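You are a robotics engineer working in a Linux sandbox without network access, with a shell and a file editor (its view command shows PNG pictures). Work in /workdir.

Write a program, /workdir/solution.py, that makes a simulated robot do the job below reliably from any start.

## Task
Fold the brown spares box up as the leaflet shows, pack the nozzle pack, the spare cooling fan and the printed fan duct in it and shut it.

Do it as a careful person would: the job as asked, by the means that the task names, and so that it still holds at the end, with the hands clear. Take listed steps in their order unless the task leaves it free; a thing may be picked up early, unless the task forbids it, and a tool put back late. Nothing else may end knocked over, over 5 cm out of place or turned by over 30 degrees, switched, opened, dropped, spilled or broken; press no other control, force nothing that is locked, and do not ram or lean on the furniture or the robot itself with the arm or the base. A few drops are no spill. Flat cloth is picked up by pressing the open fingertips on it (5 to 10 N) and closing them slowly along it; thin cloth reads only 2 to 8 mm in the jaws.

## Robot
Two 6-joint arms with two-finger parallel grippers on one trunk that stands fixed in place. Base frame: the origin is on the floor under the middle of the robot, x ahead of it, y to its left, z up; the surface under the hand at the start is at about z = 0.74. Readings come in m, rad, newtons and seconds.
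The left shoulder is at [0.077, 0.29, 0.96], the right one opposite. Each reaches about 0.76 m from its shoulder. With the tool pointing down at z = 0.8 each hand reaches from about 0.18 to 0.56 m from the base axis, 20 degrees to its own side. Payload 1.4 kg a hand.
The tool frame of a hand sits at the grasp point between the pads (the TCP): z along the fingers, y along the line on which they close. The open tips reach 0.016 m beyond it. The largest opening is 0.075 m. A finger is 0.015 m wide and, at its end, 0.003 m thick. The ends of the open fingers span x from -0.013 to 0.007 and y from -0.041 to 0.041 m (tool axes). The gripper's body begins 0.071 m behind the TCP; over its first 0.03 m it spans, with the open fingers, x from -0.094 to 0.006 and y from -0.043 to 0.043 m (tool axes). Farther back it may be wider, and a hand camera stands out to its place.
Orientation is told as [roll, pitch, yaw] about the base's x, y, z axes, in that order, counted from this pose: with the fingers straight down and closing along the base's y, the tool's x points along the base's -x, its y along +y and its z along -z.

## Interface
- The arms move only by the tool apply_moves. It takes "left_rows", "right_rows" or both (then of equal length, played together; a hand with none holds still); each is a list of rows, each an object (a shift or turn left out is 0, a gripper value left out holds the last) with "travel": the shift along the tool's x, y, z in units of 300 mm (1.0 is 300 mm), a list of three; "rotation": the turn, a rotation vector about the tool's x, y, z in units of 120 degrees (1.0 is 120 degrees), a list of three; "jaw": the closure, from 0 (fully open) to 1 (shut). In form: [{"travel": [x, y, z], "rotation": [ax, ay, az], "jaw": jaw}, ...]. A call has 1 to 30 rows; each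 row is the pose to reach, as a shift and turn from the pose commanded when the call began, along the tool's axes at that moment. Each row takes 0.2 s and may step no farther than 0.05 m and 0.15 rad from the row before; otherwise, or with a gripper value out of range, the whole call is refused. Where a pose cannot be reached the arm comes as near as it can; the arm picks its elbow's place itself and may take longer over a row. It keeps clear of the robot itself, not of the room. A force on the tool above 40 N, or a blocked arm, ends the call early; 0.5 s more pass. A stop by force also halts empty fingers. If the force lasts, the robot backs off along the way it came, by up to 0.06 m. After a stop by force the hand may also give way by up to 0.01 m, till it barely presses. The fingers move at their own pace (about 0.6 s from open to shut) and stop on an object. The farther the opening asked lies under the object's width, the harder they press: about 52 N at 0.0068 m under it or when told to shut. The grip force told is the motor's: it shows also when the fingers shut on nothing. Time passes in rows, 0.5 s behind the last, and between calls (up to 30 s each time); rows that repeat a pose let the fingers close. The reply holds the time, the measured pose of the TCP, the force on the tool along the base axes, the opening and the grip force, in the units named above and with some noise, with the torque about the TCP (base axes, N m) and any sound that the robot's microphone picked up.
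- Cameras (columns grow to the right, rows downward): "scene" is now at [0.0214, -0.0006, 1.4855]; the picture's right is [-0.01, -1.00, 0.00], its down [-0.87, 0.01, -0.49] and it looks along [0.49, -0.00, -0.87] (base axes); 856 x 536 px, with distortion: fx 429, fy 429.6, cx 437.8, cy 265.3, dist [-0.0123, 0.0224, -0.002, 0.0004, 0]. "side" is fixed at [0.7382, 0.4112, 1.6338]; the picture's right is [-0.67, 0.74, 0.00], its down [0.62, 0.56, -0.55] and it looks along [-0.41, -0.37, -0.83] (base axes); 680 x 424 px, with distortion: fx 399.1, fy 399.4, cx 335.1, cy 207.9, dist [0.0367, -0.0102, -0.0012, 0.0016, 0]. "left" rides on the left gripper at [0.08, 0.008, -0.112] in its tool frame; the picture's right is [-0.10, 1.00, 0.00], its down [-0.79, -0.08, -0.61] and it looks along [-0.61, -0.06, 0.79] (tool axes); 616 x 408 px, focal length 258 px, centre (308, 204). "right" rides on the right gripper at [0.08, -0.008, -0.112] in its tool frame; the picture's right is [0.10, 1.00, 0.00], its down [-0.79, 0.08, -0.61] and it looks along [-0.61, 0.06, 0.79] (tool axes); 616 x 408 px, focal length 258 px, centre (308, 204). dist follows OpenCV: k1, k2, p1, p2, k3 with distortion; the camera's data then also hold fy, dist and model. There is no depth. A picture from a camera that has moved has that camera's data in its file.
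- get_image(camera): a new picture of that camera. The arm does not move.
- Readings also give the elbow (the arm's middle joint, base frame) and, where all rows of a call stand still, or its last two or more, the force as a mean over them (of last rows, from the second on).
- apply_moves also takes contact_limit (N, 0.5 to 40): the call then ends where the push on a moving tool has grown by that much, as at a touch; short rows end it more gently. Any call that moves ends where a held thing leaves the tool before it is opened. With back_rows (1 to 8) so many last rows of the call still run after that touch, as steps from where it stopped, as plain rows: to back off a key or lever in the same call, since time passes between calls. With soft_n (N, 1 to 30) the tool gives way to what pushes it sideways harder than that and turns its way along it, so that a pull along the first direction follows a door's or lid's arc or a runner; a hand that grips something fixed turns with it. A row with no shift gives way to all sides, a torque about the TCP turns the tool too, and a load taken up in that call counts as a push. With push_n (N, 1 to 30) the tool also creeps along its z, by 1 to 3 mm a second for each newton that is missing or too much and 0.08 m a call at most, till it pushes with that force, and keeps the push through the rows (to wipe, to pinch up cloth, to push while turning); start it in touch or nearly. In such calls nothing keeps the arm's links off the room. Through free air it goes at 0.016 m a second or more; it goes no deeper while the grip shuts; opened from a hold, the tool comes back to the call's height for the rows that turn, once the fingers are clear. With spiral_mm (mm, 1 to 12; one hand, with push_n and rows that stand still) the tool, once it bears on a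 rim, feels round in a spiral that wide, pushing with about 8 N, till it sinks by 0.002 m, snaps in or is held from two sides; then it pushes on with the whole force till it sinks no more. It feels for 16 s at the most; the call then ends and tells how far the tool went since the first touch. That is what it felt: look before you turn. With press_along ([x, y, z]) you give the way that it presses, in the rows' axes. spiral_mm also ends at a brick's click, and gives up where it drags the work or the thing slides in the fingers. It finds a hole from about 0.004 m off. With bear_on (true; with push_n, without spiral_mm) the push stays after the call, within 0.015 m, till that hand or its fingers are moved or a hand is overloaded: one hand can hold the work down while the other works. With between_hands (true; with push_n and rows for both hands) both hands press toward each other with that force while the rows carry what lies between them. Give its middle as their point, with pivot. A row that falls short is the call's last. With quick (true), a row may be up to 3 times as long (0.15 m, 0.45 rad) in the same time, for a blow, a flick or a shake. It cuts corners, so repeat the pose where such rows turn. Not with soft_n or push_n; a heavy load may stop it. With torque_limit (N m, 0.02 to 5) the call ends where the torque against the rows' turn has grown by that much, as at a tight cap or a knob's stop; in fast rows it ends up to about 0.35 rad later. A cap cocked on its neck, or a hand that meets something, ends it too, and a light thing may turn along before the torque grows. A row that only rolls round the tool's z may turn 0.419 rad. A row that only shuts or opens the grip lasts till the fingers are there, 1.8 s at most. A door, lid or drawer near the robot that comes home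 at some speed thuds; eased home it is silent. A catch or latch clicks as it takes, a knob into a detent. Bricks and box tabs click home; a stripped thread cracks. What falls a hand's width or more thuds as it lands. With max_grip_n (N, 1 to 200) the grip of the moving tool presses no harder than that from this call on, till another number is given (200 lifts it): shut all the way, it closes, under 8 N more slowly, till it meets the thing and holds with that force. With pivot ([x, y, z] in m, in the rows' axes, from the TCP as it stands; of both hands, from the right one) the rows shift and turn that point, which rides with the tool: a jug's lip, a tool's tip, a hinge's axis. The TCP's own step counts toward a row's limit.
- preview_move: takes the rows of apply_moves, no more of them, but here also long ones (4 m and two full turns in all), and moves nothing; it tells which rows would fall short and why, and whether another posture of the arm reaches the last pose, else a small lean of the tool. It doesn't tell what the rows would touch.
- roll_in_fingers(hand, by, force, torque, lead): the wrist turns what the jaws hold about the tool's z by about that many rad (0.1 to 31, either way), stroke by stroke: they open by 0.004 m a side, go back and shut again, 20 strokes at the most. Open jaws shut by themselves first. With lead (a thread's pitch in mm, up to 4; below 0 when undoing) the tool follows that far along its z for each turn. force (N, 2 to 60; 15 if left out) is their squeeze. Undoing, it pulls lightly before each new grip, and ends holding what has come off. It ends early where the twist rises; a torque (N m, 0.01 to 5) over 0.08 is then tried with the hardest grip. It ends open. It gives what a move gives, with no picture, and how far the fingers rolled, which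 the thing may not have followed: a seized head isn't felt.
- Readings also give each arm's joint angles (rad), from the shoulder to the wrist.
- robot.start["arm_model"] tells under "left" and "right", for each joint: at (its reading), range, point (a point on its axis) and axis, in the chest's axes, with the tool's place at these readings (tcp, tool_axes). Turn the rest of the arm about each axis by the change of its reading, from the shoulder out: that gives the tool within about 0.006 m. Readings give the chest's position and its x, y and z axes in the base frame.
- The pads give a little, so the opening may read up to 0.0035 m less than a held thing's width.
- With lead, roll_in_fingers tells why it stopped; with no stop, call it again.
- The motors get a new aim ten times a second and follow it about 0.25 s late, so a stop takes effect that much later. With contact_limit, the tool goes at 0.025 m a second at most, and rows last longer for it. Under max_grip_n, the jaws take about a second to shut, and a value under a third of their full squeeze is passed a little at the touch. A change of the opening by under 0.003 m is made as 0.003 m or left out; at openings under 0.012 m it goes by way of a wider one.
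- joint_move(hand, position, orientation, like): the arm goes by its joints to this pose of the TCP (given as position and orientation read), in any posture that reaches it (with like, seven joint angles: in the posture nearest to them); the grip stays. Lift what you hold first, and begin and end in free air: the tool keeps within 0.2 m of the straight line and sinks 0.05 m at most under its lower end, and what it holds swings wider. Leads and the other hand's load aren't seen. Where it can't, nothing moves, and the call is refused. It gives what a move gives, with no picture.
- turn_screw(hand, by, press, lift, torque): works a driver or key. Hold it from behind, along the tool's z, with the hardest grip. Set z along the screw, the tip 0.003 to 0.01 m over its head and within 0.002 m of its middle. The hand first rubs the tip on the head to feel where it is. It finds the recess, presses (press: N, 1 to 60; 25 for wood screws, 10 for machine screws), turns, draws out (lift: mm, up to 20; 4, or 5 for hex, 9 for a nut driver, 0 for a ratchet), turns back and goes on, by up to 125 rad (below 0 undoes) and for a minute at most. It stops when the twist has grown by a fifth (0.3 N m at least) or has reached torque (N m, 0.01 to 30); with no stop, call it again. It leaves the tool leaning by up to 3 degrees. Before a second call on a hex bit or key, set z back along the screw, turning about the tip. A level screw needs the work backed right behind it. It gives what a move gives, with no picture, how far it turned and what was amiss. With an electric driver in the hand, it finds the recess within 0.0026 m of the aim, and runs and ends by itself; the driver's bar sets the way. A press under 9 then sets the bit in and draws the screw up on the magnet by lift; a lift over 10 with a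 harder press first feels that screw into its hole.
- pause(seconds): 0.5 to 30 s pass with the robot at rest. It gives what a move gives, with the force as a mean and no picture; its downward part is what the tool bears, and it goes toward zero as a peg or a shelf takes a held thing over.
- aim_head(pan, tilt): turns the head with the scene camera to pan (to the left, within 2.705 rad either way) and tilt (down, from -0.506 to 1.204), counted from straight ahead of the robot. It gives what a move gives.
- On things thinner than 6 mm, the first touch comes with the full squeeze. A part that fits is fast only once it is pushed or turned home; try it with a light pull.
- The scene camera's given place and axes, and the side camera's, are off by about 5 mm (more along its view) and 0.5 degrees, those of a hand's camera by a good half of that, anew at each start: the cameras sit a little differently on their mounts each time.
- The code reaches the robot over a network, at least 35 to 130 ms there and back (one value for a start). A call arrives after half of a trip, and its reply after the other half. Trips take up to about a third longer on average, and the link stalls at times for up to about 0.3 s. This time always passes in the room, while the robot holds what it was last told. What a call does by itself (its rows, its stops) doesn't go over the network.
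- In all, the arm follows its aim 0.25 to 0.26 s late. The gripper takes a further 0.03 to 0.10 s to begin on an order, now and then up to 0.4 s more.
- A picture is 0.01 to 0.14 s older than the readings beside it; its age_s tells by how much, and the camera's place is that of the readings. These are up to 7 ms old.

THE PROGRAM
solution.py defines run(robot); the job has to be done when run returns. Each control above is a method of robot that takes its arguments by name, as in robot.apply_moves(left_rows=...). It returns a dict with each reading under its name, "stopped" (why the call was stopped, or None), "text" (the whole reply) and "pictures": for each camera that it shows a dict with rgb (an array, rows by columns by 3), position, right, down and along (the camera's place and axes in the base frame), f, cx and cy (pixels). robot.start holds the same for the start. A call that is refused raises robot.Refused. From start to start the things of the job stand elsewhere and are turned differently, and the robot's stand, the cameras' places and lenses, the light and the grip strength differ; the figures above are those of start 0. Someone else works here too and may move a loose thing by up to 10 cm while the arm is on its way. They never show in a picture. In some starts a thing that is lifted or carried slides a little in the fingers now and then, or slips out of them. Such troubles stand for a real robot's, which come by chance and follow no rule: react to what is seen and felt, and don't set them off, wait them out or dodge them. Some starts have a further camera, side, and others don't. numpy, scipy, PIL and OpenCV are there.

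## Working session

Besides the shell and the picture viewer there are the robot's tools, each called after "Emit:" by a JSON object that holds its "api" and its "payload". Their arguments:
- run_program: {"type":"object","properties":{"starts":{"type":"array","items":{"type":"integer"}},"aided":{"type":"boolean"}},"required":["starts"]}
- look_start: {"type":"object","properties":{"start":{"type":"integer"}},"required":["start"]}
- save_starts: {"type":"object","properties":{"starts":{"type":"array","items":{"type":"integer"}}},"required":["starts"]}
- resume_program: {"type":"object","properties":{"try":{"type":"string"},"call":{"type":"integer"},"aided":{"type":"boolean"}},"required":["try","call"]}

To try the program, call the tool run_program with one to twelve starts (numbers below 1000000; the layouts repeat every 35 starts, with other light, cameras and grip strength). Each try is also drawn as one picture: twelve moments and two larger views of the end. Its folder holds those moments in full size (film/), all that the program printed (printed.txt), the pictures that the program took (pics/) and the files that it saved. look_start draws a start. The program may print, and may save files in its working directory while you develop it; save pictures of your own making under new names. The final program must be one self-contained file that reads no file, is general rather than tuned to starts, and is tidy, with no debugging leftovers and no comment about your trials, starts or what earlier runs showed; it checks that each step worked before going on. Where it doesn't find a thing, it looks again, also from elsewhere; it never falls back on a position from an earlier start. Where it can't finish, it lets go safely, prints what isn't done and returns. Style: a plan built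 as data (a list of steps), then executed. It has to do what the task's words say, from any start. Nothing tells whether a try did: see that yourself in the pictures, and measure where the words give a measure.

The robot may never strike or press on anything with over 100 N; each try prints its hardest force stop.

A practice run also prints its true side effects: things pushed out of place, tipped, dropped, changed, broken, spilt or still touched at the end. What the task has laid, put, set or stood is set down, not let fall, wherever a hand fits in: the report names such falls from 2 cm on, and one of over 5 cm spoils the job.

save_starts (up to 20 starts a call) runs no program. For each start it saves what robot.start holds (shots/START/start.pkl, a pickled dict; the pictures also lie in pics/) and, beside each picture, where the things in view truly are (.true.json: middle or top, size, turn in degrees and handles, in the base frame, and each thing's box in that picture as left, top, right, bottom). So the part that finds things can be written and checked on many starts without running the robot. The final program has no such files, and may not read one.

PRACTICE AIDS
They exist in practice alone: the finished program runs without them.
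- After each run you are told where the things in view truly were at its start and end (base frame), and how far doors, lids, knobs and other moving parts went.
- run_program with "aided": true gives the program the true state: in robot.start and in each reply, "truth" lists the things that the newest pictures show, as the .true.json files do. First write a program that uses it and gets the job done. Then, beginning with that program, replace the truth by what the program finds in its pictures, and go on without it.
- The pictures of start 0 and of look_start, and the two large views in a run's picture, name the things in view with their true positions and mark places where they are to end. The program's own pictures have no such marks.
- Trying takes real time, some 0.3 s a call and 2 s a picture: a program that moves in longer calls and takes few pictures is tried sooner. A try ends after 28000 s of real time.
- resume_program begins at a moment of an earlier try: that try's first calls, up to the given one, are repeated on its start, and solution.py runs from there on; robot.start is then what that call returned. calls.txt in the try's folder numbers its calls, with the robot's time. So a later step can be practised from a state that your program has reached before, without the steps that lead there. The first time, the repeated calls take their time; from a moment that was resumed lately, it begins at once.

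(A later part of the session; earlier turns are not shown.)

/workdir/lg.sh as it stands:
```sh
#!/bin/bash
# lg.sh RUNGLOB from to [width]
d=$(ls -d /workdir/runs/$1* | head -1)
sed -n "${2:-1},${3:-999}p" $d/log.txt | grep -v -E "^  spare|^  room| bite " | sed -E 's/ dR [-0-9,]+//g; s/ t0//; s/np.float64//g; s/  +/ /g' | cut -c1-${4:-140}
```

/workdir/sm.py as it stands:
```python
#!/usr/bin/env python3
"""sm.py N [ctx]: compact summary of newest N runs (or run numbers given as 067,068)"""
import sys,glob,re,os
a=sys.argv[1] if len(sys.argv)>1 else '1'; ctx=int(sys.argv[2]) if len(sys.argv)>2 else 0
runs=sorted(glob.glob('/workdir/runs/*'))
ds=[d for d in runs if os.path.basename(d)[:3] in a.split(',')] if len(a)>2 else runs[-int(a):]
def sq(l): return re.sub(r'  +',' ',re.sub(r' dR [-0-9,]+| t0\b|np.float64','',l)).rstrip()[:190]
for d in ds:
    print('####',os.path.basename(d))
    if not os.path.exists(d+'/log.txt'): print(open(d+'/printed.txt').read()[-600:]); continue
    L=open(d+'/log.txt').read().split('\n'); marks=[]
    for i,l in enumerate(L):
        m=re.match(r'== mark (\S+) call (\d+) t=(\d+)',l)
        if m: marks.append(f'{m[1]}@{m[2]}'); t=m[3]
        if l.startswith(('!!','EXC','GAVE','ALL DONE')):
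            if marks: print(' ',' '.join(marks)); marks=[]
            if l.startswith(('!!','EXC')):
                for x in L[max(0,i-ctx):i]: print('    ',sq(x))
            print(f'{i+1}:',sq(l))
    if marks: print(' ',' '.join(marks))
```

View /workdir/tmp/a.png

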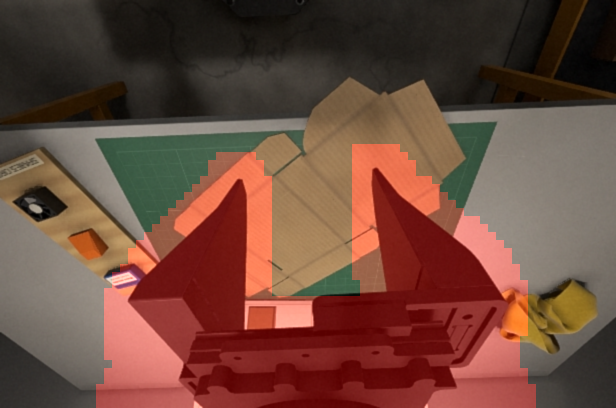

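Emit:
{"api": "run_program", "payload": {"starts": [19,34,12,6], "aided": true}}

```text
start 19: the program ran to its end; ended at 1459 s after 471 calls; force stops 1, the hardest at 40 N; side effects: none; picture: runs/069_start19/film.png
truly, at the start (base frame, m): brown spares box middle [0.53, 0.062, 0.741], turned 38.0 degrees; nozzle pack middle [0.605, -0.226, 0.758], turned -73.0 degrees; brown spares box inside top [0.529, 0.064, 0.743], turned 38.0 degrees; spare cooling fan middle [0.442, -0.275, 0.759], turned -73.0 degrees; printed fan duct middle [0.523, -0.25, 0.759], turned -73.0 degrees; brown spares box left lid wing middle [0.337, 0.146, 0.741], turned to 0.0 degrees (shut 90.0, open 0.0); brown spares box left back ear middle [0.385, 0.067, 0.741], turned to 0.0 degrees (shut 90.0, open 0.0); brown spares box lid middle [0.417, 0.206, 0.741], turned to -0.0 degrees (shut 90.0, open 0.0); brown spares box back wall middle [0.472, 0.136, 0.741], turned to -0.0 degrees (shut 90.0, open 0.0); brown spares box lid flap middle [0.366, 0.272, 0.741], turned to 0.0 degrees (shut 90.0, open 0.0); brown spares box left side middle [0.443, -0.006, 0.741], turned to 0.0 degrees (shut 90.0, open 0.0); spares order board middle [0.518, -0.252, 0.744], turned -73.0 degrees; brown spares box right lid wing middle [0.495, 0.27, 0.741], turned to 0.0 degrees (shut 90.0, open 0.0); brown spares box left front ear middle [0.501, -0.081, 0.741], turned to -0.0 degrees (shut 90.0, open 0.0); brown spares box right back ear middle [0.56, 0.204, 0.741], turned to 0.0 degrees (shut 90.0, open 0.0); brown spares box front wall middle [0.588, -0.011, 0.741], turned to -0.0 degrees (shut 90.0, open 0.0)
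truly, at the end (base frame, m): brown spares box middle [0.46, 0.133, 0.741], turned 3.0 degrees; nozzle pack middle [0.45, 0.093, 0.752], turned 3.0 degrees; brown spares box inside top [0.46, 0.135, 0.743], turned 3.0 degrees; spare cooling fan middle [0.489, 0.15, 0.753], turned 2.0 degrees; printed fan duct middle [0.43, 0.172, 0.753], turned 93.0 degrees; brown spares box wall top middle [0.463, 0.067, 0.79], turned to 91.5 degrees (shut 90.0, open 0.0); brown spares box inner wall middle [0.463, 0.071, 0.766], turned to 87.7 degrees (shut 90.0, open 0.0); brown spares box front wall middle [0.463, 0.064, 0.766], turned to 89.4 degrees (shut 90.0, open 0.0); brown spares box left front ear middle [0.406, 0.065, 0.766], turned to 89.6 degrees (shut 90.0, open 0.0); brown spares box right front ear middle [0.52, 0.07, 0.766], turned to 89.6 degrees (shut 90.0, open 0.0); brown spares box left side middle [0.373, 0.129, 0.766], turned to 89.5 degrees (shut 90.0, open 0.0); brown spares box right side middle [0.547, 0.137, 0.766], turned to 89.6 degrees (shut 90.0, open 0.0); brown spares box left back ear middle [0.398, 0.196, 0.766], turned to 90.8 degrees (shut 90.0, open 0.0); brown spares box right back ear middle [0.516, 0.202, 0.766], turned to 90.1 degrees (shut 90.0, open 0.0); brown spares box back wall middle [0.456, 0.219, 0.759], turned to 46.6 degrees (shut 90.0, open 0.0); brown spares box left lid wing middle [0.376, 0.245, 0.845], turned to 100.7 degrees (shut 90.0, open 0.0)
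truly, parts that move: brown spares box left lid wing turns from 90 (shut) to 0 (open) degrees: 0 at the start, 0 to 168.7 on the way, 100.7 at the end; brown spares box left back ear turns from 90 (shut) to 0 (open) degrees: 0 at the start, -1.6 to 153.8 on the way, 90.8 at the end; brown spares box lid turns from 90 (shut) to 0 (open) degrees: -0 at the start, -0.1 to 35.9 on the way, 17.6 at the end; brown spares box back wall turns from 90 (shut) to 0 (open) degrees: -0 at the start, -0.3 to 90.6 on the way, 46.6 at the end; brown spares box lid flap turns from 90 (shut) to 0 (open) degrees: 0 at the start, 0 to 107.7 on the way, 61.7 at the end; brown spares box left side turns from 90 (shut) to 0 (open) degrees: 0 at the start, 0 to 135.1 on the way, 89.5 at the end; brown spares box right lid wing turns from 90 (shut) to 0 (open) degrees: 0 at the start, 0 to 164 on the way, 97.8 at the end; brown spares box left front ear turns from 90 (shut) to 0 (open) degrees: -0 at the start, -1.6 to 152.7 on the way, 89.6 at the end
raise the near side: the box is not as it was thought to be
roll the front wall over till its tabs click: a move fell short
stand the back wall up: the right hand finds no place to hold the box down
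pack the nozzle pack: the nozzle pack is not where it was set down
pack the nozzle pack: the nozzle pack is not where it was
pack the nozzle pack: the nozzle pack is not where it was

start 34: the program ran to its end; ended at 388 s after 153 calls; force stops 0; side effects: none; picture: runs/069_start34/film.png
truly, at the start (base frame, m): brown spares box middle [0.385, 0.283, 0.741], turned -163.0 degrees; nozzle pack middle [0.536, -0.095, 0.758], turned -86.0 degrees; brown spares box inside top [0.386, 0.281, 0.743], turned -163.0 degrees; spare cooling fan middle [0.367, -0.106, 0.759], turned -86.0 degrees; printed fan duct middle [0.452, -0.101, 0.759], turned -86.0 degrees; brown spares box right side middle [0.279, 0.25, 0.741], turned to 0.0 degrees (shut 90.0, open 0.0); brown spares box right back ear middle [0.307, 0.161, 0.741], turned to 0.0 degrees (shut 90.0, open 0.0); brown spares box back wall middle [0.413, 0.193, 0.741], turned to -0.0 degrees (shut 90.0, open 0.0); brown spares box right front ear middle [0.251, 0.341, 0.741], turned to -0.0 degrees (shut 90.0, open 0.0); brown spares box front wall middle [0.358, 0.372, 0.741], turned to -0.0 degrees (shut 90.0, open 0.0); brown spares box right lid wing middle [0.344, 0.076, 0.741], turned to 0.0 degrees (shut 90.0, open 0.0); brown spares box wall top middle [0.35, 0.399, 0.741], turned to -0.0 degrees (shut 90.0, open 0.0); brown spares box lid middle [0.439, 0.108, 0.741], turned to -0.0 degrees (shut 90.0, open 0.0); brown spares box left side middle [0.492, 0.315, 0.741], turned to -0.0 degrees (shut 90.0, open 0.0); brown spares box inner wall middle [0.342, 0.425, 0.741], turned to -0.0 degrees (shut 90.0, open 0.0); brown spares box left back ear middle [0.519, 0.226,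 0.741], turned to 0.0 degrees (shut 90.0, open 0.0)
truly, at the end (base frame, m): brown spares box middle [-0.221, 0.23, 0.07], turned 112.0 degrees; nozzle pack middle [0.536, -0.095, 0.758], turned -86.0 degrees; spare cooling fan middle [0.367, -0.106, 0.759], turned -86.0 degrees; printed fan duct middle [0.452, -0.101, 0.759], turned -86.0 degrees
truly, parts that move: brown spares box right side turns from 90 (shut) to 0 (open) degrees: 0 at the start, 0 to 141 on the way, 83.1 at the end; brown spares box right back ear turns from 90 (shut) to 0 (open) degrees: 0 at the start, -13.5 to 0.2 on the way, -0 at the end; brown spares box back wall turns from 90 (shut) to 0 (open) degrees: -0 at the start, -3.1 to 0.1 on the way, -2.8 at the end; brown spares box right front ear turns from 90 (shut) to 0 (open) degrees: -0 at the start, -13.5 to -0 on the way, -0 at the end; brown spares box front wall turns from 90 (shut) to 0 (open) degrees: -0 at the start, -0.8 to 1 on the way, -0.8 at the end; brown spares box right lid wing turns from 90 (shut) to 0 (open) degrees: 0 at the start, 0 to 0 on the way, 0 at the end; brown spares box wall top turns from 90 (shut) to 0 (open) degrees: -0 at the start, -0.4 to 7.6 on the way, -0.4 at the end; brown spares box lid turns from 90 (shut) to 0 (open) degrees: -0 at the start, -0 to -0 on the way, -0 at the end
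fold an ear in: the box is not as it was thought to be
fold an ear in: the box is not to be seen
fold an ear in: the box is not to be seen
fold an ear in: the box is not to be seen
fold an ear in: the box is not to be seen

start 12: the program ran to its end; ended at 1544 s after 574 calls; force stops 0; side effects: none; picture: runs/069_start12/film.png
truly, at the start (base frame, m): brown spares box middle [0.452, 0.287, 0.741], turned 16.0 degrees; nozzle pack middle [0.468, -0.05, 0.758], turned 56.0 degrees; brown spares box inside top [0.451, 0.289, 0.743], turned 16.0 degrees; spare cooling fan middle [0.609, -0.146, 0.759], turned 56.0 degrees; printed fan duct middle [0.539, -0.098, 0.759], turned 56.0 degrees; brown spares box left side middle [0.345, 0.257, 0.741], turned to -0.0 degrees (shut 90.0, open 0.0); brown spares box left front ear middle [0.371, 0.166, 0.741], turned to -0.0 degrees (shut 90.0, open 0.0); brown spares box left back ear middle [0.32, 0.347, 0.741], turned to 0.0 degrees (shut 90.0, open 0.0); brown spares box front wall middle [0.478, 0.197, 0.741], turned to -0.0 degrees (shut 90.0, open 0.0); brown spares box back wall middle [0.426, 0.378, 0.741], turned to -0.0 degrees (shut 90.0, open 0.0); brown spares box wall top middle [0.485, 0.17, 0.741], turned to -0.0 degrees (shut 90.0, open 0.0); brown spares box inner wall middle [0.493, 0.144, 0.741], turned to -0.0 degrees (shut 90.0, open 0.0); brown spares box left lid wing middle [0.304, 0.438, 0.741], turned to 0.0 degrees (shut 90.0, open 0.0); brown spares box lid middle [0.402, 0.463, 0.741], turned to 0.0 degrees (shut 90.0, open 0.0); brown spares box right side middle [0.559, 0.318, 0.741], turned to -0.0 degrees (shut 90.0, open 0.0); brown spares box right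 front ear middle [0.585, 0.227, 0.741], turned to -0.0 degrees (shut 90.0, open 0.0)
truly, at the end (base frame, m): brown spares box middle [0.406, 0.127, 0.741], turned 3.0 degrees; brown spares box inside top [0.406, 0.128, 0.743], turned 3.0 degrees; spare cooling fan middle [0.435, 0.161, 0.753], turned 93.0 degrees; printed fan duct middle [0.373, 0.161, 0.753], turned -178.0 degrees; brown spares box left back ear middle [0.344, 0.19, 0.766], turned to 89.4 degrees (shut 90.0, open 0.0); brown spares box back wall middle [0.403, 0.197, 0.766], turned to 87.5 degrees (shut 90.0, open 0.0); brown spares box right back ear middle [0.462, 0.195, 0.766], turned to 89.4 degrees (shut 90.0, open 0.0); brown spares box lid middle [0.406, 0.134, 0.79], turned to 93.2 degrees (shut 90.0, open 0.0); brown spares box left lid wing middle [0.327, 0.127, 0.772], turned to 99.0 degrees (shut 90.0, open 0.0); brown spares box left side middle [0.32, 0.123, 0.766], turned to 89.8 degrees (shut 90.0, open 0.0)
truly, parts that move: brown spares box left side turns from 90 (shut) to 0 (open) degrees: -0 at the start, -0 to 136.3 on the way, 89.8 at the end; brown spares box left front ear turns from 90 (shut) to 0 (open) degrees: -0 at the start, -3.7 to 153.8 on the way, 89.6 at the end; brown spares box left back ear turns from 90 (shut) to 0 (open) degrees: 0 at the start, -3.6 to 153.2 on the way, 89.4 at the end; brown spares box front wall turns from 90 (shut) to 0 (open) degrees: -0 at the start, -0.3 to 90.7 on the way, 89.7 at the end; brown spares box back wall turns from 90 (shut) to 0 (open) degrees: -0 at the start, -0.9 to 90.5 on the way, 87.5 at the end; brown spares box wall top turns from 90 (shut) to 0 (open) degrees: -0 at the start, -0 to 81.7 on the way,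 73.9 at the end; brown spares box inner wall turns from 90 (shut) to 0 (open) degrees: -0 at the start, -0 to 154.7 on the way, 105 at the end; brown spares box left lid wing turns from 90 (shut) to 0 (open) degrees: 0 at the start, 0 to 166.9 on the way, 99 at the end
roll the front wall over till its tabs click: stopped in row 3 (right hand): the held thing left the tool; the commanded pose is now the measured one
roll the front wall over till its tabs click: stopped in row 4 (right hand): the held thing left the tool; the commanded pose is now the measured one
roll the front wall over till its tabs click: stopped in row 2 (right hand): the held thing left the tool; the commanded pose is now the measured one
shut the lid: the lid is not shut
shut the lid: the box is not as it was thought to be
shut the lid: the right hand finds no place to hold the box down

start 6: the program ran to its end; ended at 384 s after 152 calls; force stops 0; side effects: spares box on the floor; picture: runs/069_start6/film.png
truly, at the start (base frame, m): brown spares box middle [0.509, 0.134, 0.741], turned 7.0 degrees; nozzle pack middle [0.643, -0.327, 0.758], turned 151.0 degrees; brown spares box inside top [0.509, 0.135, 0.743], turned 7.0 degrees; spare cooling fan middle [0.726, -0.178, 0.759], turned 151.0 degrees; printed fan duct middle [0.684, -0.253, 0.759], turned 151.0 degrees; brown spares box left side middle [0.399, 0.12, 0.741], turned to -0.0 degrees (shut 90.0, open 0.0); brown spares box left front ear middle [0.411, 0.026, 0.741], turned to -0.0 degrees (shut 90.0, open 0.0); brown spares box left back ear middle [0.388, 0.213, 0.741], turned to 0.0 degrees (shut 90.0, open 0.0); brown spares box front wall middle [0.521, 0.041, 0.741], turned to -0.0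 degrees (shut 90.0, open 0.0); brown spares box left lid wing middle [0.387, 0.305, 0.741], turned to 0.0 degrees (shut 90.0, open 0.0); brown spares box wall top middle [0.524, 0.013, 0.741], turned to -0.0 degrees (shut 90.0, open 0.0); brown spares box back wall middle [0.498, 0.227, 0.741], turned to -0.0 degrees (shut 90.0, open 0.0); brown spares box inner wall middle [0.528, -0.014, 0.741], turned to 0.0 degrees (shut 90.0, open 0.0); brown spares box lid middle [0.487, 0.315, 0.741], turned to -0.0 degrees (shut 90.0, open 0.0); brown spares box right side middle [0.62, 0.147, 0.741], turned to -0.0 degrees (shut 90.0, open 0.0); brown spares box right front ear middle [0.631, 0.053, 0.741], turned to -0.0 degrees (shut 90.0, open 0.0)
truly, at the end (base frame, m): brown spares box middle [0.165, 0.375, 0.002], turned -69.0 degrees; nozzle pack middle [0.643, -0.327, 0.758], turned 151.0 degrees; spare cooling fan middle [0.726, -0.178, 0.759], turned 151.0 degrees; printed fan duct middle [0.684, -0.253, 0.759], turned 151.0 degrees
truly, parts that move: brown spares box left side turns from 90 (shut) to 0 (open) degrees: -0 at the start, -0 to 135.2 on the way, 79.7 at the end; brown spares box left front ear turns from 90 (shut) to 0 (open) degrees: -0 at the start, -1.9 to 48.6 on the way, 6.9 at the end; brown spares box left back ear turns from 90 (shut) to 0 (open) degrees: 0 at the start, -1.8 to 0 on the way, -1.2 at the end; brown spares box front wall turns from 90 (shut) to 0 (open) degrees: -0 at the start, -4.2 to 0.4 on the way, -4.2 at the end; brown spares box left lid wing turns from 90 (shut) to 0 (open) degrees: 0 at the start, 0 to 0 on the way, 0 at the end; brown spares box wall top turns from 90 (shut) to 0 (open) degrees: -0 at the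 start, -2.8 to 3.7 on the way, -2.8 at the end; brown spares box back wall turns from 90 (shut) to 0 (open) degrees: -0 at the start, -2.6 to 0.3 on the way, -2.1 at the end; brown spares box inner wall turns from 90 (shut) to 0 (open) degrees: 0 at the start, 0 to 89.9 on the way, 33.5 at the end
fold an ear in: the box is not as it was thought to be
fold an ear in: the box is not to be seen
fold an ear in: the box is not to be seen
fold an ear in: the box is not to be seen
fold an ear in: the box is not to be seen
```

```bash
cd /workdir && ./sm.py 4 0
```

```text
#### 069_start12
  0@6 1@19 2@24 3@48 4@56 5@56 6@99 7@115 8@125 9@135 10@145 11@155 12@163 13@187 14@194 15@195 16@207
196: !! SETBACK stopped in row 3 (right hand): the held thing left the tool; the commanded pose is now the play < follow < close < press_ridge < lock_roll
222: !! SETBACK stopped in row 4 (right hand): the held thing left the tool; the commanded pose is now the play < follow < close < press_ridge < lock_roll
255: !! SETBACK stopped in row 2 (right hand): the held thing left the tool; the commanded pose is now the play < follow < close < press_ridge < lock_roll
  17@357 18@381 19@406 20@438 21@453 22@472 23@473 24@484 25@497 26@512
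414: !! SETBACK the lid is not shut shut_lid
418: !! SETBACK the box is not as it was thought to be look < refind_box < recover
425: !! SETBACK the right hand finds no place to hold the box down pin < sweep < shut_lid
427: EXC RuntimeError('too many setbacks') setback_log:2279 < carry_out:2163 < steps:2284 < <lambda>:2287
#### 069_start19
  0@6 1@19 2@24 3@56 4@64
69: !! SETBACK the box is not as it was thought to be look < pinch < raise_panel < raise_side
  5@112 6@112 7@136 8@146 9@156 10@166 11@177 12@185 13@209 14@216 15@217 16@229
221: !! SETBACK a move fell short play < swing < go_to_posture < go < park < lock_roll
  17@281 18@297 19@329 20@362 21@377
311: !! SETBACK the right hand finds no place to hold the box down pin < sweep < stand_lid
  22@408 23@409 24@422 25@435
366: !! SETBACK the nozzle pack is not where it was set down pack
374: !! SETBACK the nozzle pack is not where it was take_spare < pack
382: !! SETBACK the nozzle pack is not where it was take_spare < pack
384: EXC RuntimeError('too many setbacks') setback_log:2279 < carry_out:2163 < steps:2284 < <lambda>:2287
#### 069_start34
  0@6 1@19 2@24 3@48 4@57 5@57 6@81 7@97
96: !! SETBACK the box is not as it was thought to be look < gauge < fold_ear
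103: !! SETBACK the box is not to be seen search < refind_box < recover
109: !! SETBACK the box is not to be seen search < refind_box < recover
115: !! SETBACK the box is not to be seen search < refind_box < recover
121: !! SETBACK the box is not to be seen search < refind_box < recover
123: GAVE UP
#### 069_start6
  0@6 1@19 2@24 3@48 4@55 5@55 6@80 7@96
96: !! SETBACK the box is not as it was thought to be look < gauge < fold_ear
103: !! SETBACK the box is not to be seen search < refind_box < recover
109: !! SETBACK the box is not to be seen search < refind_box < recover
115: !! SETBACK the box is not to be seen search < refind_box < recover
121: !! SETBACK the box is not to be seen search < refind_box < recover
123: GAVE UP
```

```bash
cd /workdir && ./lg.sh 069_start34 66 97; ./lg.sh 069_start6 70 97
```

```text
 72 off l:84,1,65 e 0,1,-1 F 3,-0,-3 g59/0 | box 0,-5,0 y0 sideR=26
 look 73 l 166/220 -1,-1,0 [36/56] 
 pinch sideR start 27 inset 19 20 -1 0 50 [147. 50. 11.]
 look 75 l 152/195 -0,-0,1 [46/66] 
 78 bent l:71,16,2 e 4,-4,0 F 2,0,22 g8/8 | box 1,-6,-0 y0 sideR=140 bearR=-9 fearR=-9
 80 off l:68,21,65 e 1,1,-1 F 2,-2,-2 g36/0 | box -2,-6,1 y0 sideR=84 bearR=-0 fearR=-0
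 look 81 l 176/197 2,2,-1 [60/63] 
== mark 6 call 81 t=243
-- 7 crease the inner wall @81
 pinch inner start 0 inset 3 -15 1 0 45 [50. 44. 48.]
 look 83 l 95/106 -0,-0,0 [62/62] 
 86 bent l:-15,-127,5 e -0,-5,4 F 0,-1,24 g45/6 | box 0,-5,1 y0 inner=45 top=4
 88 off l:-16,-123,63 e -1,-2,-1 F -0,-0,-1 g58/0 | box 0,-4,1 y0 inner=23 top=-0
 look 89 l 76/79 0,0,0 [59/60] 
 pinch inner start 23 inset 20 -15 1 0 60 [89. 46. 48.]
 look 91 l 101/121 0,0,-0 [61/62] 
 94 bent l:-16,-109,5 e -1,-4,4 F 1,0,23 g41/0 | box 1,-4,1 y-1 inner=89 top=8
 96 off l:-17,-108,63 e -2,-3,-0 F -0,-0,-1 g63/0 | box 1,-4,1 y-1 inner=51 top=1
 look 97 l 126/161 1,1,0 [89/104] 
== mark 7 call 97 t=302
-- 8 fold an ear in @97
 bend fearL -117,-106,0,1 [-13. 155.]
 look 99 l 157/216 -1,-2,-1 [89/91] 
101 grip 2.0 l:-98,-97,29 e -2,2,-1 F -1,-0,2 g2/51 | box -0,-4,1 y-1 
103 bent l:-77,-17,29 e -5,17,-2 F 0,5,9 g2/51 | box -172,22,0 y100 fearL=54 back=-2
106 off l:-55,-63,66 e 0,1,-0 F -1,1,-2 g24/0 | box -148,22,7 y86 t23 fearL=16 inner=45 top=-0 sideL=86
 look 107 l 40/232 -2,-39,0 [0/44] fearL=-2/16 inner=52/45
!! SETBACK the box is not as it was thought to be look < gauge < fold_ear
107 at l:-54,-62,67 e 1,3,0 F -1,1,-2 g24/0 | r:-99,-692,239 e 0,0,0 F -0,-1,-0 g75/0 | box -148,22,7 y86 t23 
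 77 bent l:71,3,6 e 5,3,4 F 2,0,21 g8/7 | box 1,-6,-0 y-0 sideR=141 fearR=-12 bearR=-12
 79 off l:66,1,65 e 0,1,-1 F 0,1,-2 g38/0 | box -1,-5,1 y-0 sideR=84 bearR=-4 fearR=-4
 look 80 l 175/191 2,1,0 [66/74] 
== mark 6 call 80 t=240
-- 7 crease the inner wall @80
 pinch inner start 0 inset 3 -15 1 0 45 [50. 44. 48.]
 look 82 l 110/122 1,3,-0 [60/62] 
 85 bent l:-16,-127,8 e -1,-6,7 F 0,-2,23 g44/7 | box 2,-4,1 y-0 inner=44 top=3
 87 off l:-15,-124,63 e -0,-3,-0 F -0,0,-1 g58/0 | box 2,-4,1 y-0 inner=22 top=-0
 look 88 l 87/89 -1,1,0 [60/60] 
 pinch inner start 23 inset 20 -15 1 0 60 [91. 48. 47.]
 look 90 l 112/126 1,-0,0 [60/62] 
 93 bent l:-15,-111,10 e 0,-6,8 F -0,-2,25 g42/0 | box 2,-4,1 y-0 inner=90 top=4
 95 off l:-17,-108,64 e -2,-3,1 F 5,-2,-2 g62/0 | box 2,-4,1 y-0 inner=52 top=1
 look 96 l 153/173 -0,0,0 [98/104] 
== mark 7 call 96 t=298
-- 8 fold an ear in @96
 bend fearL -117,-106,0,1 [ -2. 155.]
 look 98 l 164/256 2,-2,-1 [75/82] 
100 grip 2.0 l:-93,-99,28 e -1,1,-2 F 1,-0,1 g2/51 | box 1,-4,1 y-1 sideL=82
102 bent l:-68,-19,32 e 5,16,1 F 2,2,11 g2/51 | box -168,13,-3 y106 t3 fearL=48 sideL=88 back=-2
105 off l:-60,-61,66 e -5,3,-1 F 3,-1,-1 g24/0 | box -144,6,-58 y96 t47 fearL=7 inner=34 top=-3 front=-4 sideL=80
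 look 106 l 44/276 -33,-12,-0 [0/32] fearL=91/7 inner=53/34
!! SETBACK the box is not as it was thought to be look < gauge < fold_ear
106 at l:-60,-60,66 e -6,4,-1 F 3,-1,-1 g24/0 | r:-122,-696,238 e 0,0,0 F 1,0,-0 g75/0 | box -144,6,-58 y96 t47 
```

```bash
cd /workdir && ./lg.sh 069_start12 172 285 165 | grep -vE "^ look [0-9]+ [lr] [0-9/]+ [-0-9,]+ \[[0-9/]+\] *$| wall | pin "
```

```text
 look 200 r 310/344 1,-2,-1 [0/0] fearL=86/93 inner=87/103
 look 202 r 355/450 -1,-1,1 [53/55] inner=88/97
== mark 16 call 207 t=632
210 pinned l:-0,101,3 e -0,1,1 F 2,1,12 g0/44 | box -4,-2,-0 y-0 
 staple (1, 0, -45) 0.715218214403309
228 tuck r:-14,-38,43 e 1,5,6 F -3,-6,8 g34/2 | box -3,-0,-0 y-0 top=12 inner=112 fearL=91
230 close r:-15,-64,32 e 0,2,14 F -4,-6,7 g10/28 | box -3,-0,-0 y-0 top=48 inner=124 sideL=87
232 squeeze r:-14,-64,32 e 1,2,14 F -1,-1,6 g8/58 | box -3,-0,-0 y-0 top=56
234 loose r:-12,-60,25 e 3,6,11 F -2,-2,3 g12/4 | box -0,4,1 y-0 inner=122 top=50 sideR=88
 press (55, 70, 22) 0.5841169108783597
239 press 22 l:54,-64,55 e -1,-0,4 F -1,1,25 g0/44 | r:-12,-61,23 e 3,5,9 F -1,-1,2 g12/1 | box -0,4,0 y-0 inner=105 top=70
 >> 240 stopped in row 3 (right hand): the held thing left the tool; the commanded pose is now the measured one
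!! SETBACK stopped in row 3 (right hand): the held thing left the tool; the commanded pose is now the play < follow < close < press_ridge < lock_roll
240 at l:51,-65,57 e 0,0,0 F 3,0,-0 g0/44 | r:-12,-63,19 e 0,0,0 F -1,0,-0 g10/1 | box 1,4,0 y-0 inner=118 top=60
 box 0.79 388,118,740 -4
259 pinned l:-2,101,3 e -2,1,2 F -3,0,14 g1/0 | box -2,2,-0 y-1 fearL=86 inner=84
 staple (1, 0, -45) 0.5989866412696747
 look 261 r 209/276 -2,1,0 [33/38] top=22/33 inner=93/84
274 tuck r:-19,-39,32 e -4,4,-5 F 2,2,3 g34/0 | box -3,3,-0 y-1 fearL=89 inner=104 top=38 sideL=85
276 close r:-21,-62,20 e -6,4,2 F -0,3,3 g9/10 | box -3,3,-0 y-1 inner=121 front=90 top=58 sideL=88
278 squeeze r:-21,-62,19 e -6,4,1 F -1,1,4 g8/59 | box -3,2,-0 y-0 
280 loose r:-15,-62,17 e -0,4,3 F -1,-2,2 g13/2 | box 1,3,1 y1 top=53
 press (55, 70, 22) 0.5909027414437482
285 press 22 l:56,-63,55 e 1,0,4 F -2,1,24 g1/0 | r:-15,-62,15 e 1,4,1 F 0,-1,1 g15/0 | box 1,3,1 y1 inner=106 top=70
 >> 286 stopped in row 4 (right hand): the held thing left the tool; the commanded pose is now the measured one
!! SETBACK stopped in row 4 (right hand): the held thing left the tool; the commanded pose is now the play < follow < close < press_ridge < lock_roll
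286 at l:52,-66,55 e 0,0,0 F 2,0,1 g1/0 | r:-14,-62,17 e 0,0,0 F 2,4,0 g13/1 | box 2,1,1 y1 inner=115 top=59
 box 0.82 383,95,740 -4
 slide ('sideL', 0, 0, 1) 2 1 405,140,741
305 grip 2.0 l:-89,8,31 e -1,2,-2 F -0,0,2 g2/59 | box -1,-1,5 y-1 t2 fearL=86 inner=83 front=53 top=35 fearR=88
306 slid l:-66,44,30 e -3,1,-3 F -1,-1,1 g2/59 | box 24,39,2 y3 t2 back=2 sideR=86
308 off l:-87,8,75 e 4,-1,2 F 1,-0,-1 g30/0 | box -3,1,1 y0 back=-0
312 pinned l:-3,101,2 e -3,1,1 F -1,-0,12 g0/42 | box -2,1,0 y0 
 staple (1, 0, -45) 0.6955316617196488
 look 314 r 141/276 -1,2,-1 [4/42] top=28/35
326 tuck r:-24,-42,25 e -9,1,-12 F -0,-3,3 g34/1 | box -3,2,0 y0 fearL=90 front=89 inner=110 top=45 sideL=86 fearR=90
328 close r:-29,-62,7 e -14,4,-11 F -3,-1,3 g9/50 | box -3,2,0 y0 inner=122 top=58
330 squeeze r:-29,-63,7 e -14,4,-11 F 0,3,-1 g8/49 | box -3,2,1 y0 
332 loose r:-16,-66,13 e -1,0,-1 F -1,-2,-1 g13/1 | box 7,-1,5 y2 t2 inner=119 top=56
 press (55, 70, 22) 0.59693595680468
337 press 22 l:53,-63,51 e -2,0,0 F -0,1,23 g0/42 | r:-17,-66,13 e -1,-1,-1 F -1,-1,0 g13/0 | box 8,-0,1 y2 inner=105 top=70 sideL=88 sideR=88
340 press 26 l:52,-63,50 e -3,0,-1 F -1,2,27 g0/42 | r:-15,-66,15 e 0,-1,1 F -1,-2,1 g10/3 | box 9,-0,1 y2 inner=109
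 >> 341 heard: click, click stopped in row 2 (right hand): the held thing left the tool; the commanded pose is now the measured one
!! SETBACK stopped in row 2 (right hand): the held thing left the tool; the commanded pose is now the play < follow < close < press_ridge < lock_roll
341 at l:51,-64,52 e 0,0,0 F 3,-1,1 g0/42 | r:-16,-66,15 e 0,0,0 F -1,0,-0 g10/2 | box 9,-0,1 y1 inner=98 top=82
 box 0.91 414,134,740 -4
 look 351 l 380/446 -0,5,1 [12/13] top=90/74 inner=90/104
 look 352 l 377/445 -1,1,-0 [12/13] fearL=83/90 top=90/74 inner=90/104
== mark 17 call 357 t=942
-- 18 crease the flap @357
 pinch flap start 0 inset 3 0 -1 0 45 [50. 44. 41.]
 look 359 l 156/166 -1,-3,1 [52/52] inner=90/104
362 bent l:-2,248,5 e -2,5,3 F -2,1,23 g38/7 | box -2,1,1 y1 flap=47
364 off l:-0,247,56 e -0,4,-0 F -0,-0,-2 g53/0 | box -2,1,1 y1 flap=23
 look 365 l 99/120 1,-3,-0 [52/52] inner=90/104
 pinch flap start 22 inset 26 0 -1 0 60 [104. 47. 40.]
 look 367 l 153/166 -1,2,0 [51/52] inner=90/104
 >> 370 stopped in row 14 (left hand): the held thing left the tool; the commanded pose is now the measured one
371 off l:0,217,56 e 0,-3,-10 F 3,0,-2 g75/0 | box -3,-3,1 y0 flap=50
 look 372 l 184/201 -0,3,1 [88/90] inner=90/105
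 pinch flap start 48 inset 37 0 -1 0 60 [110. 30. 39.]
 look 375 l 194/224 0,2,0 [75/90] inner=90/105
378 bent l:-3,213,3 e -3,4,2 F -0,2,24 g34/0 | box -4,1,1 y0 flap=114 top=74
380 off l:1,213,56 e 1,4,-0 F 3,0,-1 g67/0 | box -4,1,1 y0 flap=67
 look 381 l 184/199 -0,-2,0 [88/90] inner=90/105
== mark 18 call 381 t=1013
-- 19 fold a wing in @381
```

```bash
cd /workdir && ./lg.sh 069_start12 384 427 175 | grep -vE " pin |^ (down|shut|lifted|set) "; d=runs/069_start12/ov; ls $d | tail -5
```

```text
503 down r:72,-193,9 e -1,1,1 F 1,1,2 g75/1 | box -2,2,-1 y-0 
504 shut r:72,-193,9 e -1,1,-1 F 3,2,0 g59/14 | box -2,2,-1 y-0 
505 lifted r:69,-191,90 e 0,-2,-3 F 2,1,-0 g59/15 | box -2,2,-1 y-0 
 look 508 r 216/365 -1,0,-0 [0/0] fearL=98/90 top=89/74 inner=78/105
509 set r:1,-24,2 e 1,-1,1 F 1,0,1 g59/14 | box -2,2,-1 y-0 
511 off r:-2,-29,97 e -1,1,-3 F -0,1,-1 g69/0 | box -2,2,-1 y-0 
== mark 26 call 512 t=1429
-- 27 shut the lid @512
 sweep (-1, -15) 0.45661250158761596
 look 515 r 361/547 -2,0,0 [32/34] fearL=98/90 top=88/74 inner=80/105
516 pinned r:1,-64,52 e 1,-1,-0 F -1,1,11 g0/45 | box -2,2,0 y-0 
518 swept l:-0,92,144 e -0,2,-1 F 3,1,-1 g62/0 | r:1,-64,52 e 1,-1,-0 F 0,2,10 g0/45 | box -2,2,-1 y-0 lid=21 back=69
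521 swept -0.3,-0.4,0.6 l:1,40,120 e 1,1,-2 F 1,1,0 g62/0 | r:1,-64,52 e 1,-1,-0 F -1,-0,11 g0/45 | box -2,2,0 y-0 lid=25 back=90
525 swept -0.4,0.2,-1.8 l:-0,35,88 e -0,-0,-1 F 2,-0,2 g62/0 | r:1,-64,52 e 1,-1,-0 F -1,0,11 g0/45 | box -2,2,-1 y-0 lid=44
527 swept 0.2,-1.2,-3.5 l:-0,30,72 e -0,-0,1 F -0,1,4 g55/1 | r:1,-64,52 e 1,-1,-0 F -0,-1,11 g0/46 | box -2,2,-1 y-0 lid=63
 paddle {'pitch': 0}
 look 530 r 206/363 3,-2,1 [0/0] fearL=98/90 top=87/74 inner=80/105
 tuck 61,65,93
536 flap -0.8,1.5,0.4 l:0,30,71 e 0,-1,2 F 0,2,5 g55/2 | r:3,-74,66 e 3,-2,-2 F 3,-1,-1 g0/45 | box -2,2,-1 y-0 flap=80 lid=65
541 flap -1.3,2.3,0.9 l:-1,29,72 e -1,-2,3 F -0,3,3 g55/1 | r:-1,-62,63 e -1,-1,-1 F -2,-4,-1 g0/45 | box -3,-0,-1 y-1 flap=102 lid=63
545 low l:-1,30,70 e -1,-1,1 F 1,1,3 g55/0 | r:-1,-58,57 e -1,2,0 F 9,4,0 g0/45 | box -4,0,-1 y-1 flap=105 back=88 lid=68
547 push 5 66 l:-1,31,66 e -1,2,1 F 0,1,7 g55/1 | r:-11,-60,57 e -11,0,-0 F -11,-8,1 g0/45 | box -4,0,-1 y-2 flap=98 back=86 lid=76 bearL=89
549 push 7 78 l:-1,33,57 e -1,4,-7 F -1,0,5 g55/1 | r:-12,-58,59 e -12,2,2 F -6,-4,-1 g0/46 | box -5,4,-1 y-1 flap=91 lid=86
551 push 9 90 l:-4,32,50 e -4,3,-14 F 2,0,5 g55/1 | r:-9,-46,63 e -9,14,6 F -4,-2,-0 g0/45 | box -7,5,-1 y-1 back=88 lid=94 flap=86
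552 out l:-3,33,50 e -3,6,-7 F -1,2,6 g55/2 | r:-0,-91,65 e -0,1,-1 F 9,4,-2 g0/45 | box -7,2,-1 y-1 
553 home 91 l:-4,31,50 e -4,4,-1 F -1,3,9 g56/1 | r:-1,-92,64 e -1,0,-2 F 2,1,0 g0/45 | box -7,2,-1 y-1 back=90 lid=92 flap=88
555 off l:-3,80,89 e 1,-1,-0 F -1,-1,-1 g75/0 | r:-1,-92,64 e -1,0,-2 F 3,1,-1 g0/45 | box -7,2,-1 y-1 back=88
 look 558 l 322/356 2,-2,-0 [0/0] fearL=98/90 top=88/74 inner=80/105 flap=55/86
!! SETBACK the lid is not shut shut_lid
558 at l:-53,92,219 e 1,3,-1 F 2,-0,0 g75/0 | r:-135,-599,238 e 1,1,-1 F 2,-1,1 g75/0 | box -2,2,-1 y0 
 box 0.90 411,127,740 -176
 look 565 l 157/411 -4,13,2 [21/28] fearL=98/90 top=88/74 inner=80/105 back=72/88 lid=74/93
!! SETBACK the box is not as it was thought to be look < refind_box < recover
565 at l:44,34,190 e -3,1,-0 F 6,-4,-3 g75/0 | r:153,597,238 e -1,-1,-1 F -2,1,1 g75/0 | box 5,0,-0 y179 
 box 0.90 411,127,740 -176
 look 571 l 188/325 -4,-5,2 [17/29] fearL=98/90 top=88/74 inner=80/105 back=94/88 lid=51/93
 sweep (1, 0) 0.0
573 at l:91,-365,238 e 2,-2,-1 F -3,-2,2 g75/0 | r:138,594,240 e -2,-2,1 F -0,0,1 g75/0 | box 2,-4,-0 y180 
EXC RuntimeError('too many setbacks') setback_log:2279 < carry_out:2163 < steps:2284 < <lambda>:2287
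515_right.png
530_right.png
558_left.png
565_left.png
571_left.png
```

```bash
cd /workdir && sed -n 355,382p runs/069_start19/log.txt | sed -E 's/ dR [-0-9,]+//g; s/ t0//; s/  +/ /g' | cut -c1-130; ./lg.sh 069_start19 216 226 170;  ./lg.sh 069_start19 304 322 170; ls runs/069_start19/pics | tail -14 | tr '\n' ' '
```

```text
== mark 25 call 435 t=1370
-- 26 pack the nozzle pack @435
 move nozzle pack 1.31,270.00,-30.00,0.00
 spare nozzle pack 0.67 628,-224,749 108
438 down r:151,-379,12 e 2,-0,3 F -9,-1,2 g75/0 | box 3,-4,-0 y-1 
439 shut r:153,-380,14 e 4,-1,3 F 1,-0,-0 g58/17 | box 3,-4,-0 y-1 
440 lifted r:134,-382,88 e -3,-0,-4 F 1,0,-1 g58/16 | box 3,-4,-0 y-1 
 look 442 r 207/428 -5,4,-1 [5/16] fearL=82/90 top=72/92 inner=99/88
443 set r:-16,-24,2 e -2,-1,-1 F -3,-2,2 g58/12 | box 3,-13,-0 y-1 
445 off r:-13,-38,97 e 1,-1,-2 F -6,-4,-2 g68/0 | box 3,-13,-0 y-1 
 spare nozzle pack 0.25 447,119,740 16
!! SETBACK the nozzle pack is not where it was set down pack
446 at l:-135,343,239 e 1,-1,1 F 1,-0,-1 g75/0 | r:-12,-39,98 e 2,-2,-1 F -6,-4,-2 g68/0 | box 3,-13,-0 y-1 
 box 0.77 461,133,740 4
 look 453 l 377/513 1,-1,-0 [2/23] fearL=80/90 top=72/92 inner=105/88
 room 0.103 0.726,0.113,-3.960 board 0.90 518,-250,740 108 edge 0.343
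 spare nozzle pack 0.57 446,103,749 164
 move nozzle pack 1.32,270.00,-30.00,0.00
 spare nozzle pack 0.14 358,20,740 172
!! SETBACK the nozzle pack is not where it was take_spare < pack
458 at l:-143,355,238 e 0,1,-1 F 2,1,2 g75/0 | r:-18,-39,82 e -0,2,-0 F -3,-2,0 g75/0 | box 2,-0,-0 y1 
 box 0.77 462,137,740 4
 look 465 l 399/538 1,-0,-0 [6/23] top=51/92 inner=124/88
 room 0.111 0.728,0.112,-3.960 board 0.90 518,-250,740 108 edge 0.343
 spare nozzle pack 0.58 450,101,749 164
 move nozzle pack 1.32,270.00,-30.00,0.00
 spare nozzle pack 0.14 440,6,740 172
!! SETBACK the nozzle pack is not where it was take_spare < pack
259 press 26 l:52,-67,49 e -3,-3,-2 F -0,2,26 g0/43 | r:-14,-62,21 e 3,4,7 F -0,-2,2 g10/2 | box 10,-0,1 y1 inner=99 top=81 sideR=89 sideL=89
262 press 30 l:52,-65,44 e -3,-1,-7 F -1,1,30 g0/43 | r:-15,-66,18 e 1,1,4 F -0,-1,2 g16/0 | box 10,-0,1 y1 inner=91 top=90
264 press 33 l:52,-65,44 e -3,-2,-7 F 2,0,32 g0/43 | r:-15,-66,18 e 1,1,4 F -1,-2,1 g16/0 | box 10,-0,1 y1 inner=87 top=93
266 off l:51,-24,75 e -3,0,-3 F 1,-2,0 g0/43 | r:-14,-66,76 e 1,-0,-1 F 0,1,-1 g30/0 | box 10,-0,1 y1 
 >> 267 right hand out of reach, approached as far as the arm can: row 4 (row 4: the arm would meet the other arm; short by 0.022 m and 0.0 rad)
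!! SETBACK a move fell short play < swing < go_to_posture < go < park < lock_roll
267 at l:51,-24,75 e -3,0,-3 F 1,-1,-0 g0/43 | r:-43,-42,158 e 0,0,0 F -0,0,-0 g75/0 | box 10,-0,1 y1 
 box 0.87 463,151,740 0
 look 275 l 363/446 1,3,1 [13/13] 
 look 276 l 364/448 -0,-1,-0 [15/15] 
372 lift l:-7,107,187 e -1,2,-3 F -11,6,-4 g2/60 | r:-8,-5,-10 e -8,2,-11 F 2,1,13 g0/0 | box 3,1,1 y0 flap=49 back=66 lid=10
376 off l:-15,209,161 e 2,0,-0 F 0,0,-1 g45/0 | r:-2,-4,42 e -2,2,0 F 6,5,-2 g0/0 | box 3,1,-0 y0 flap=62 back=32
 look 377 l 204/384 -0,-2,-1 [12/27] fearL=82/90 top=75/92 inner=102/88
== mark 21 call 377 t=1203
-- 22 stand the back wall up @377
 sweep (-1, -15) 0.3523829847162201
 pin ((0, -63.5, 52.4), 0, -45, 0) -1
!! SETBACK the right hand finds no place to hold the box down pin < sweep < stand_lid
377 at l:-14,208,161 e 2,0,-1 F 0,0,-1 g45/0 | r:-2,-4,42 e -2,3,0 F 6,5,-2 g0/0 | box 3,0,-0 y0 
 box 0.90 461,144,740 4
 look 384 l 423/558 1,2,0 [10/20] top=75/92
 sweep (-1, -15) 0.3544883590151411
 pin ((0, -63.5, 52.4), -45, -45, -30) 0.23747908008161447
 look 391 r 185/302 4,-6,-1 [0/0] top=69/92 inner=100/88
392 pinned r:-7,-64,43 e -7,-1,-10 F 3,1,10 g0/0 | box 1,-3,-0 y-0 
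511_right.json 511_right.png 516_scene.json 516_scene.png 518_left.json 518_left.png 520_scene.json 520_scene.png 521_scene.json 521_scene.png 523_right.json 523_right.png 524_scene.json 524_scene.png 
```

```bash
cd /workdir && d=runs/069_start19; ls $d/pics/*right.png | tail -7 | tr '\n' ' '; python3 dev/mont.py $d/ov/442_right.png $(ls $d/pics/*right.png | tail -3 | head -2) runs/069_start12/ov/558_left.png -c 2 -s 1
```

```text
runs/069_start19/pics/483_right.png runs/069_start19/pics/488_right.png runs/069_start19/pics/490_right.png runs/069_start19/pics/495_right.png runs/069_start19/pics/499_right.png runs/069_start19/pics/511_right.png runs/069_start19/pics/523_right.png 
```

View /workdir/tmp/a.png

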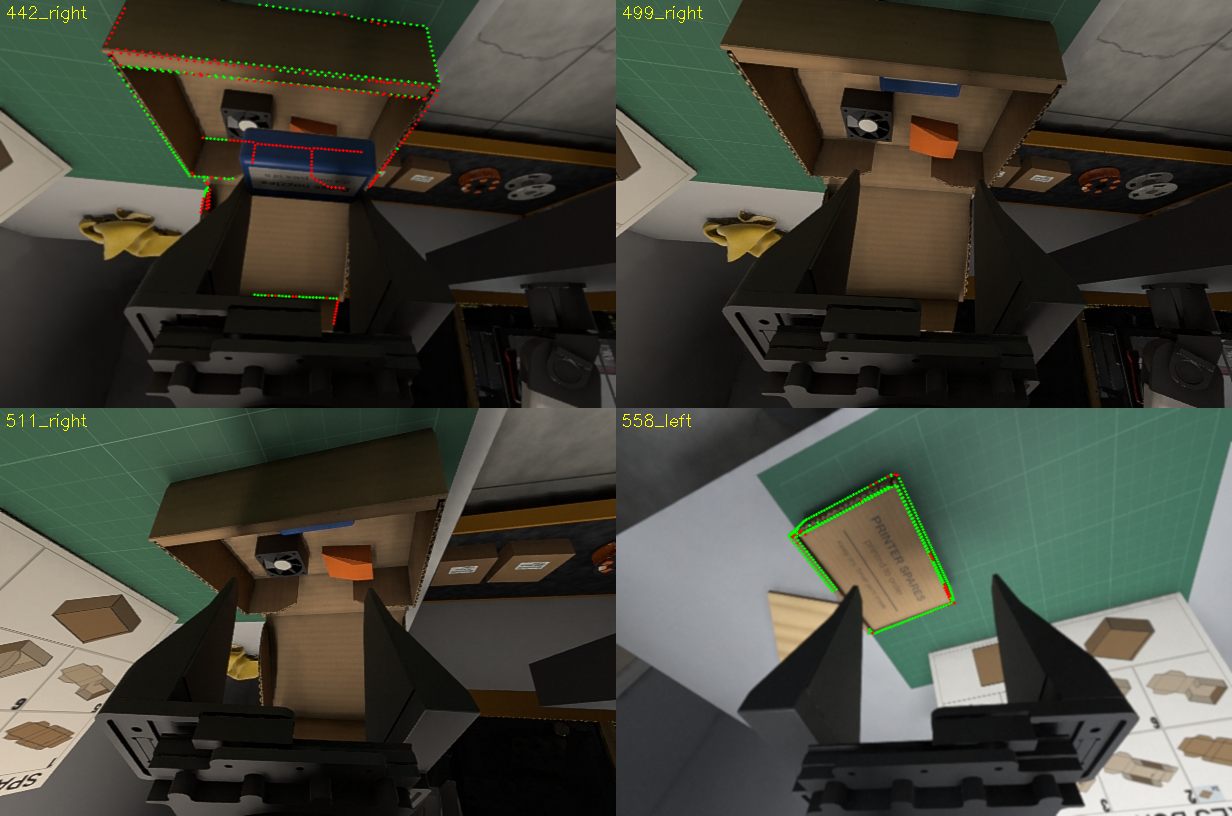

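```bash
cd /workdir && d=runs/069_start19; grep -E "look [0-9]+ r |pinned r| set r" $d/log.txt | sed -E 's/ dR [-0-9,]+//g; s/ t0//; s/  +/ /g' | cut -c1-110; ls $d/ov/*right.png | tail -6 | tr '\n' ' ';  python3 dev/mont.py $(ls $d/ov/*right.png | tail -5 | head -4) -c 2 -s 1
```

```text
 look 220 r 336/389 4,-11,-1 [13/13] 
 look 222 r 301/391 -14,-8,-0 [6/7] inner=93/109
 look 224 r 189/397 8,-5,1 [4/53] 
 look 226 r 273/505 0,-4,-0 [2/58] 
 look 228 r 203/347 1,-8,-5 [9/64] fearL=120/91
 look 234 r 119/176 4,0,0 [0/1] 
 look 365 r 272/449 2,6,2 [18/35] fearL=82/90 top=76/92 inner=101/88
366 pinned r:-9,-4,-10 e -9,1,-11 F -3,-4,13 g0/0 | box 2,1,-0 y0 
 look 391 r 185/302 4,-6,-1 [0/0] top=69/92 inner=100/88
392 pinned r:-7,-64,43 e -7,-1,-10 F 3,1,10 g0/0 | box 1,-3,-0 y-0 
 look 418 r 167/302 -0,0,3 [16/30] top=69/92 inner=100/88
419 set r:33,35,6 e 2,-0,2 F -4,-3,1 g40/15 | box 3,-4,-0 y-0 
 look 431 r 136/264 6,-2,2 [4/26] top=68/92 inner=101/88
432 set r:-30,35,4 e 1,0,1 F -4,-3,2 g44/9 | box 3,-4,-0 y-1 
 look 442 r 207/428 -5,4,-1 [5/16] fearL=82/90 top=72/92 inner=99/88
443 set r:-16,-24,2 e -2,-1,-1 F -3,-2,2 g58/12 | box 3,-13,-0 y-1 
runs/069_start19/ov/234_right.png runs/069_start19/ov/365_right.png runs/069_start19/ov/391_right.png runs/069_start19/ov/418_right.png runs/069_start19/ov/431_right.png runs/069_start19/ov/442_right.png 
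```

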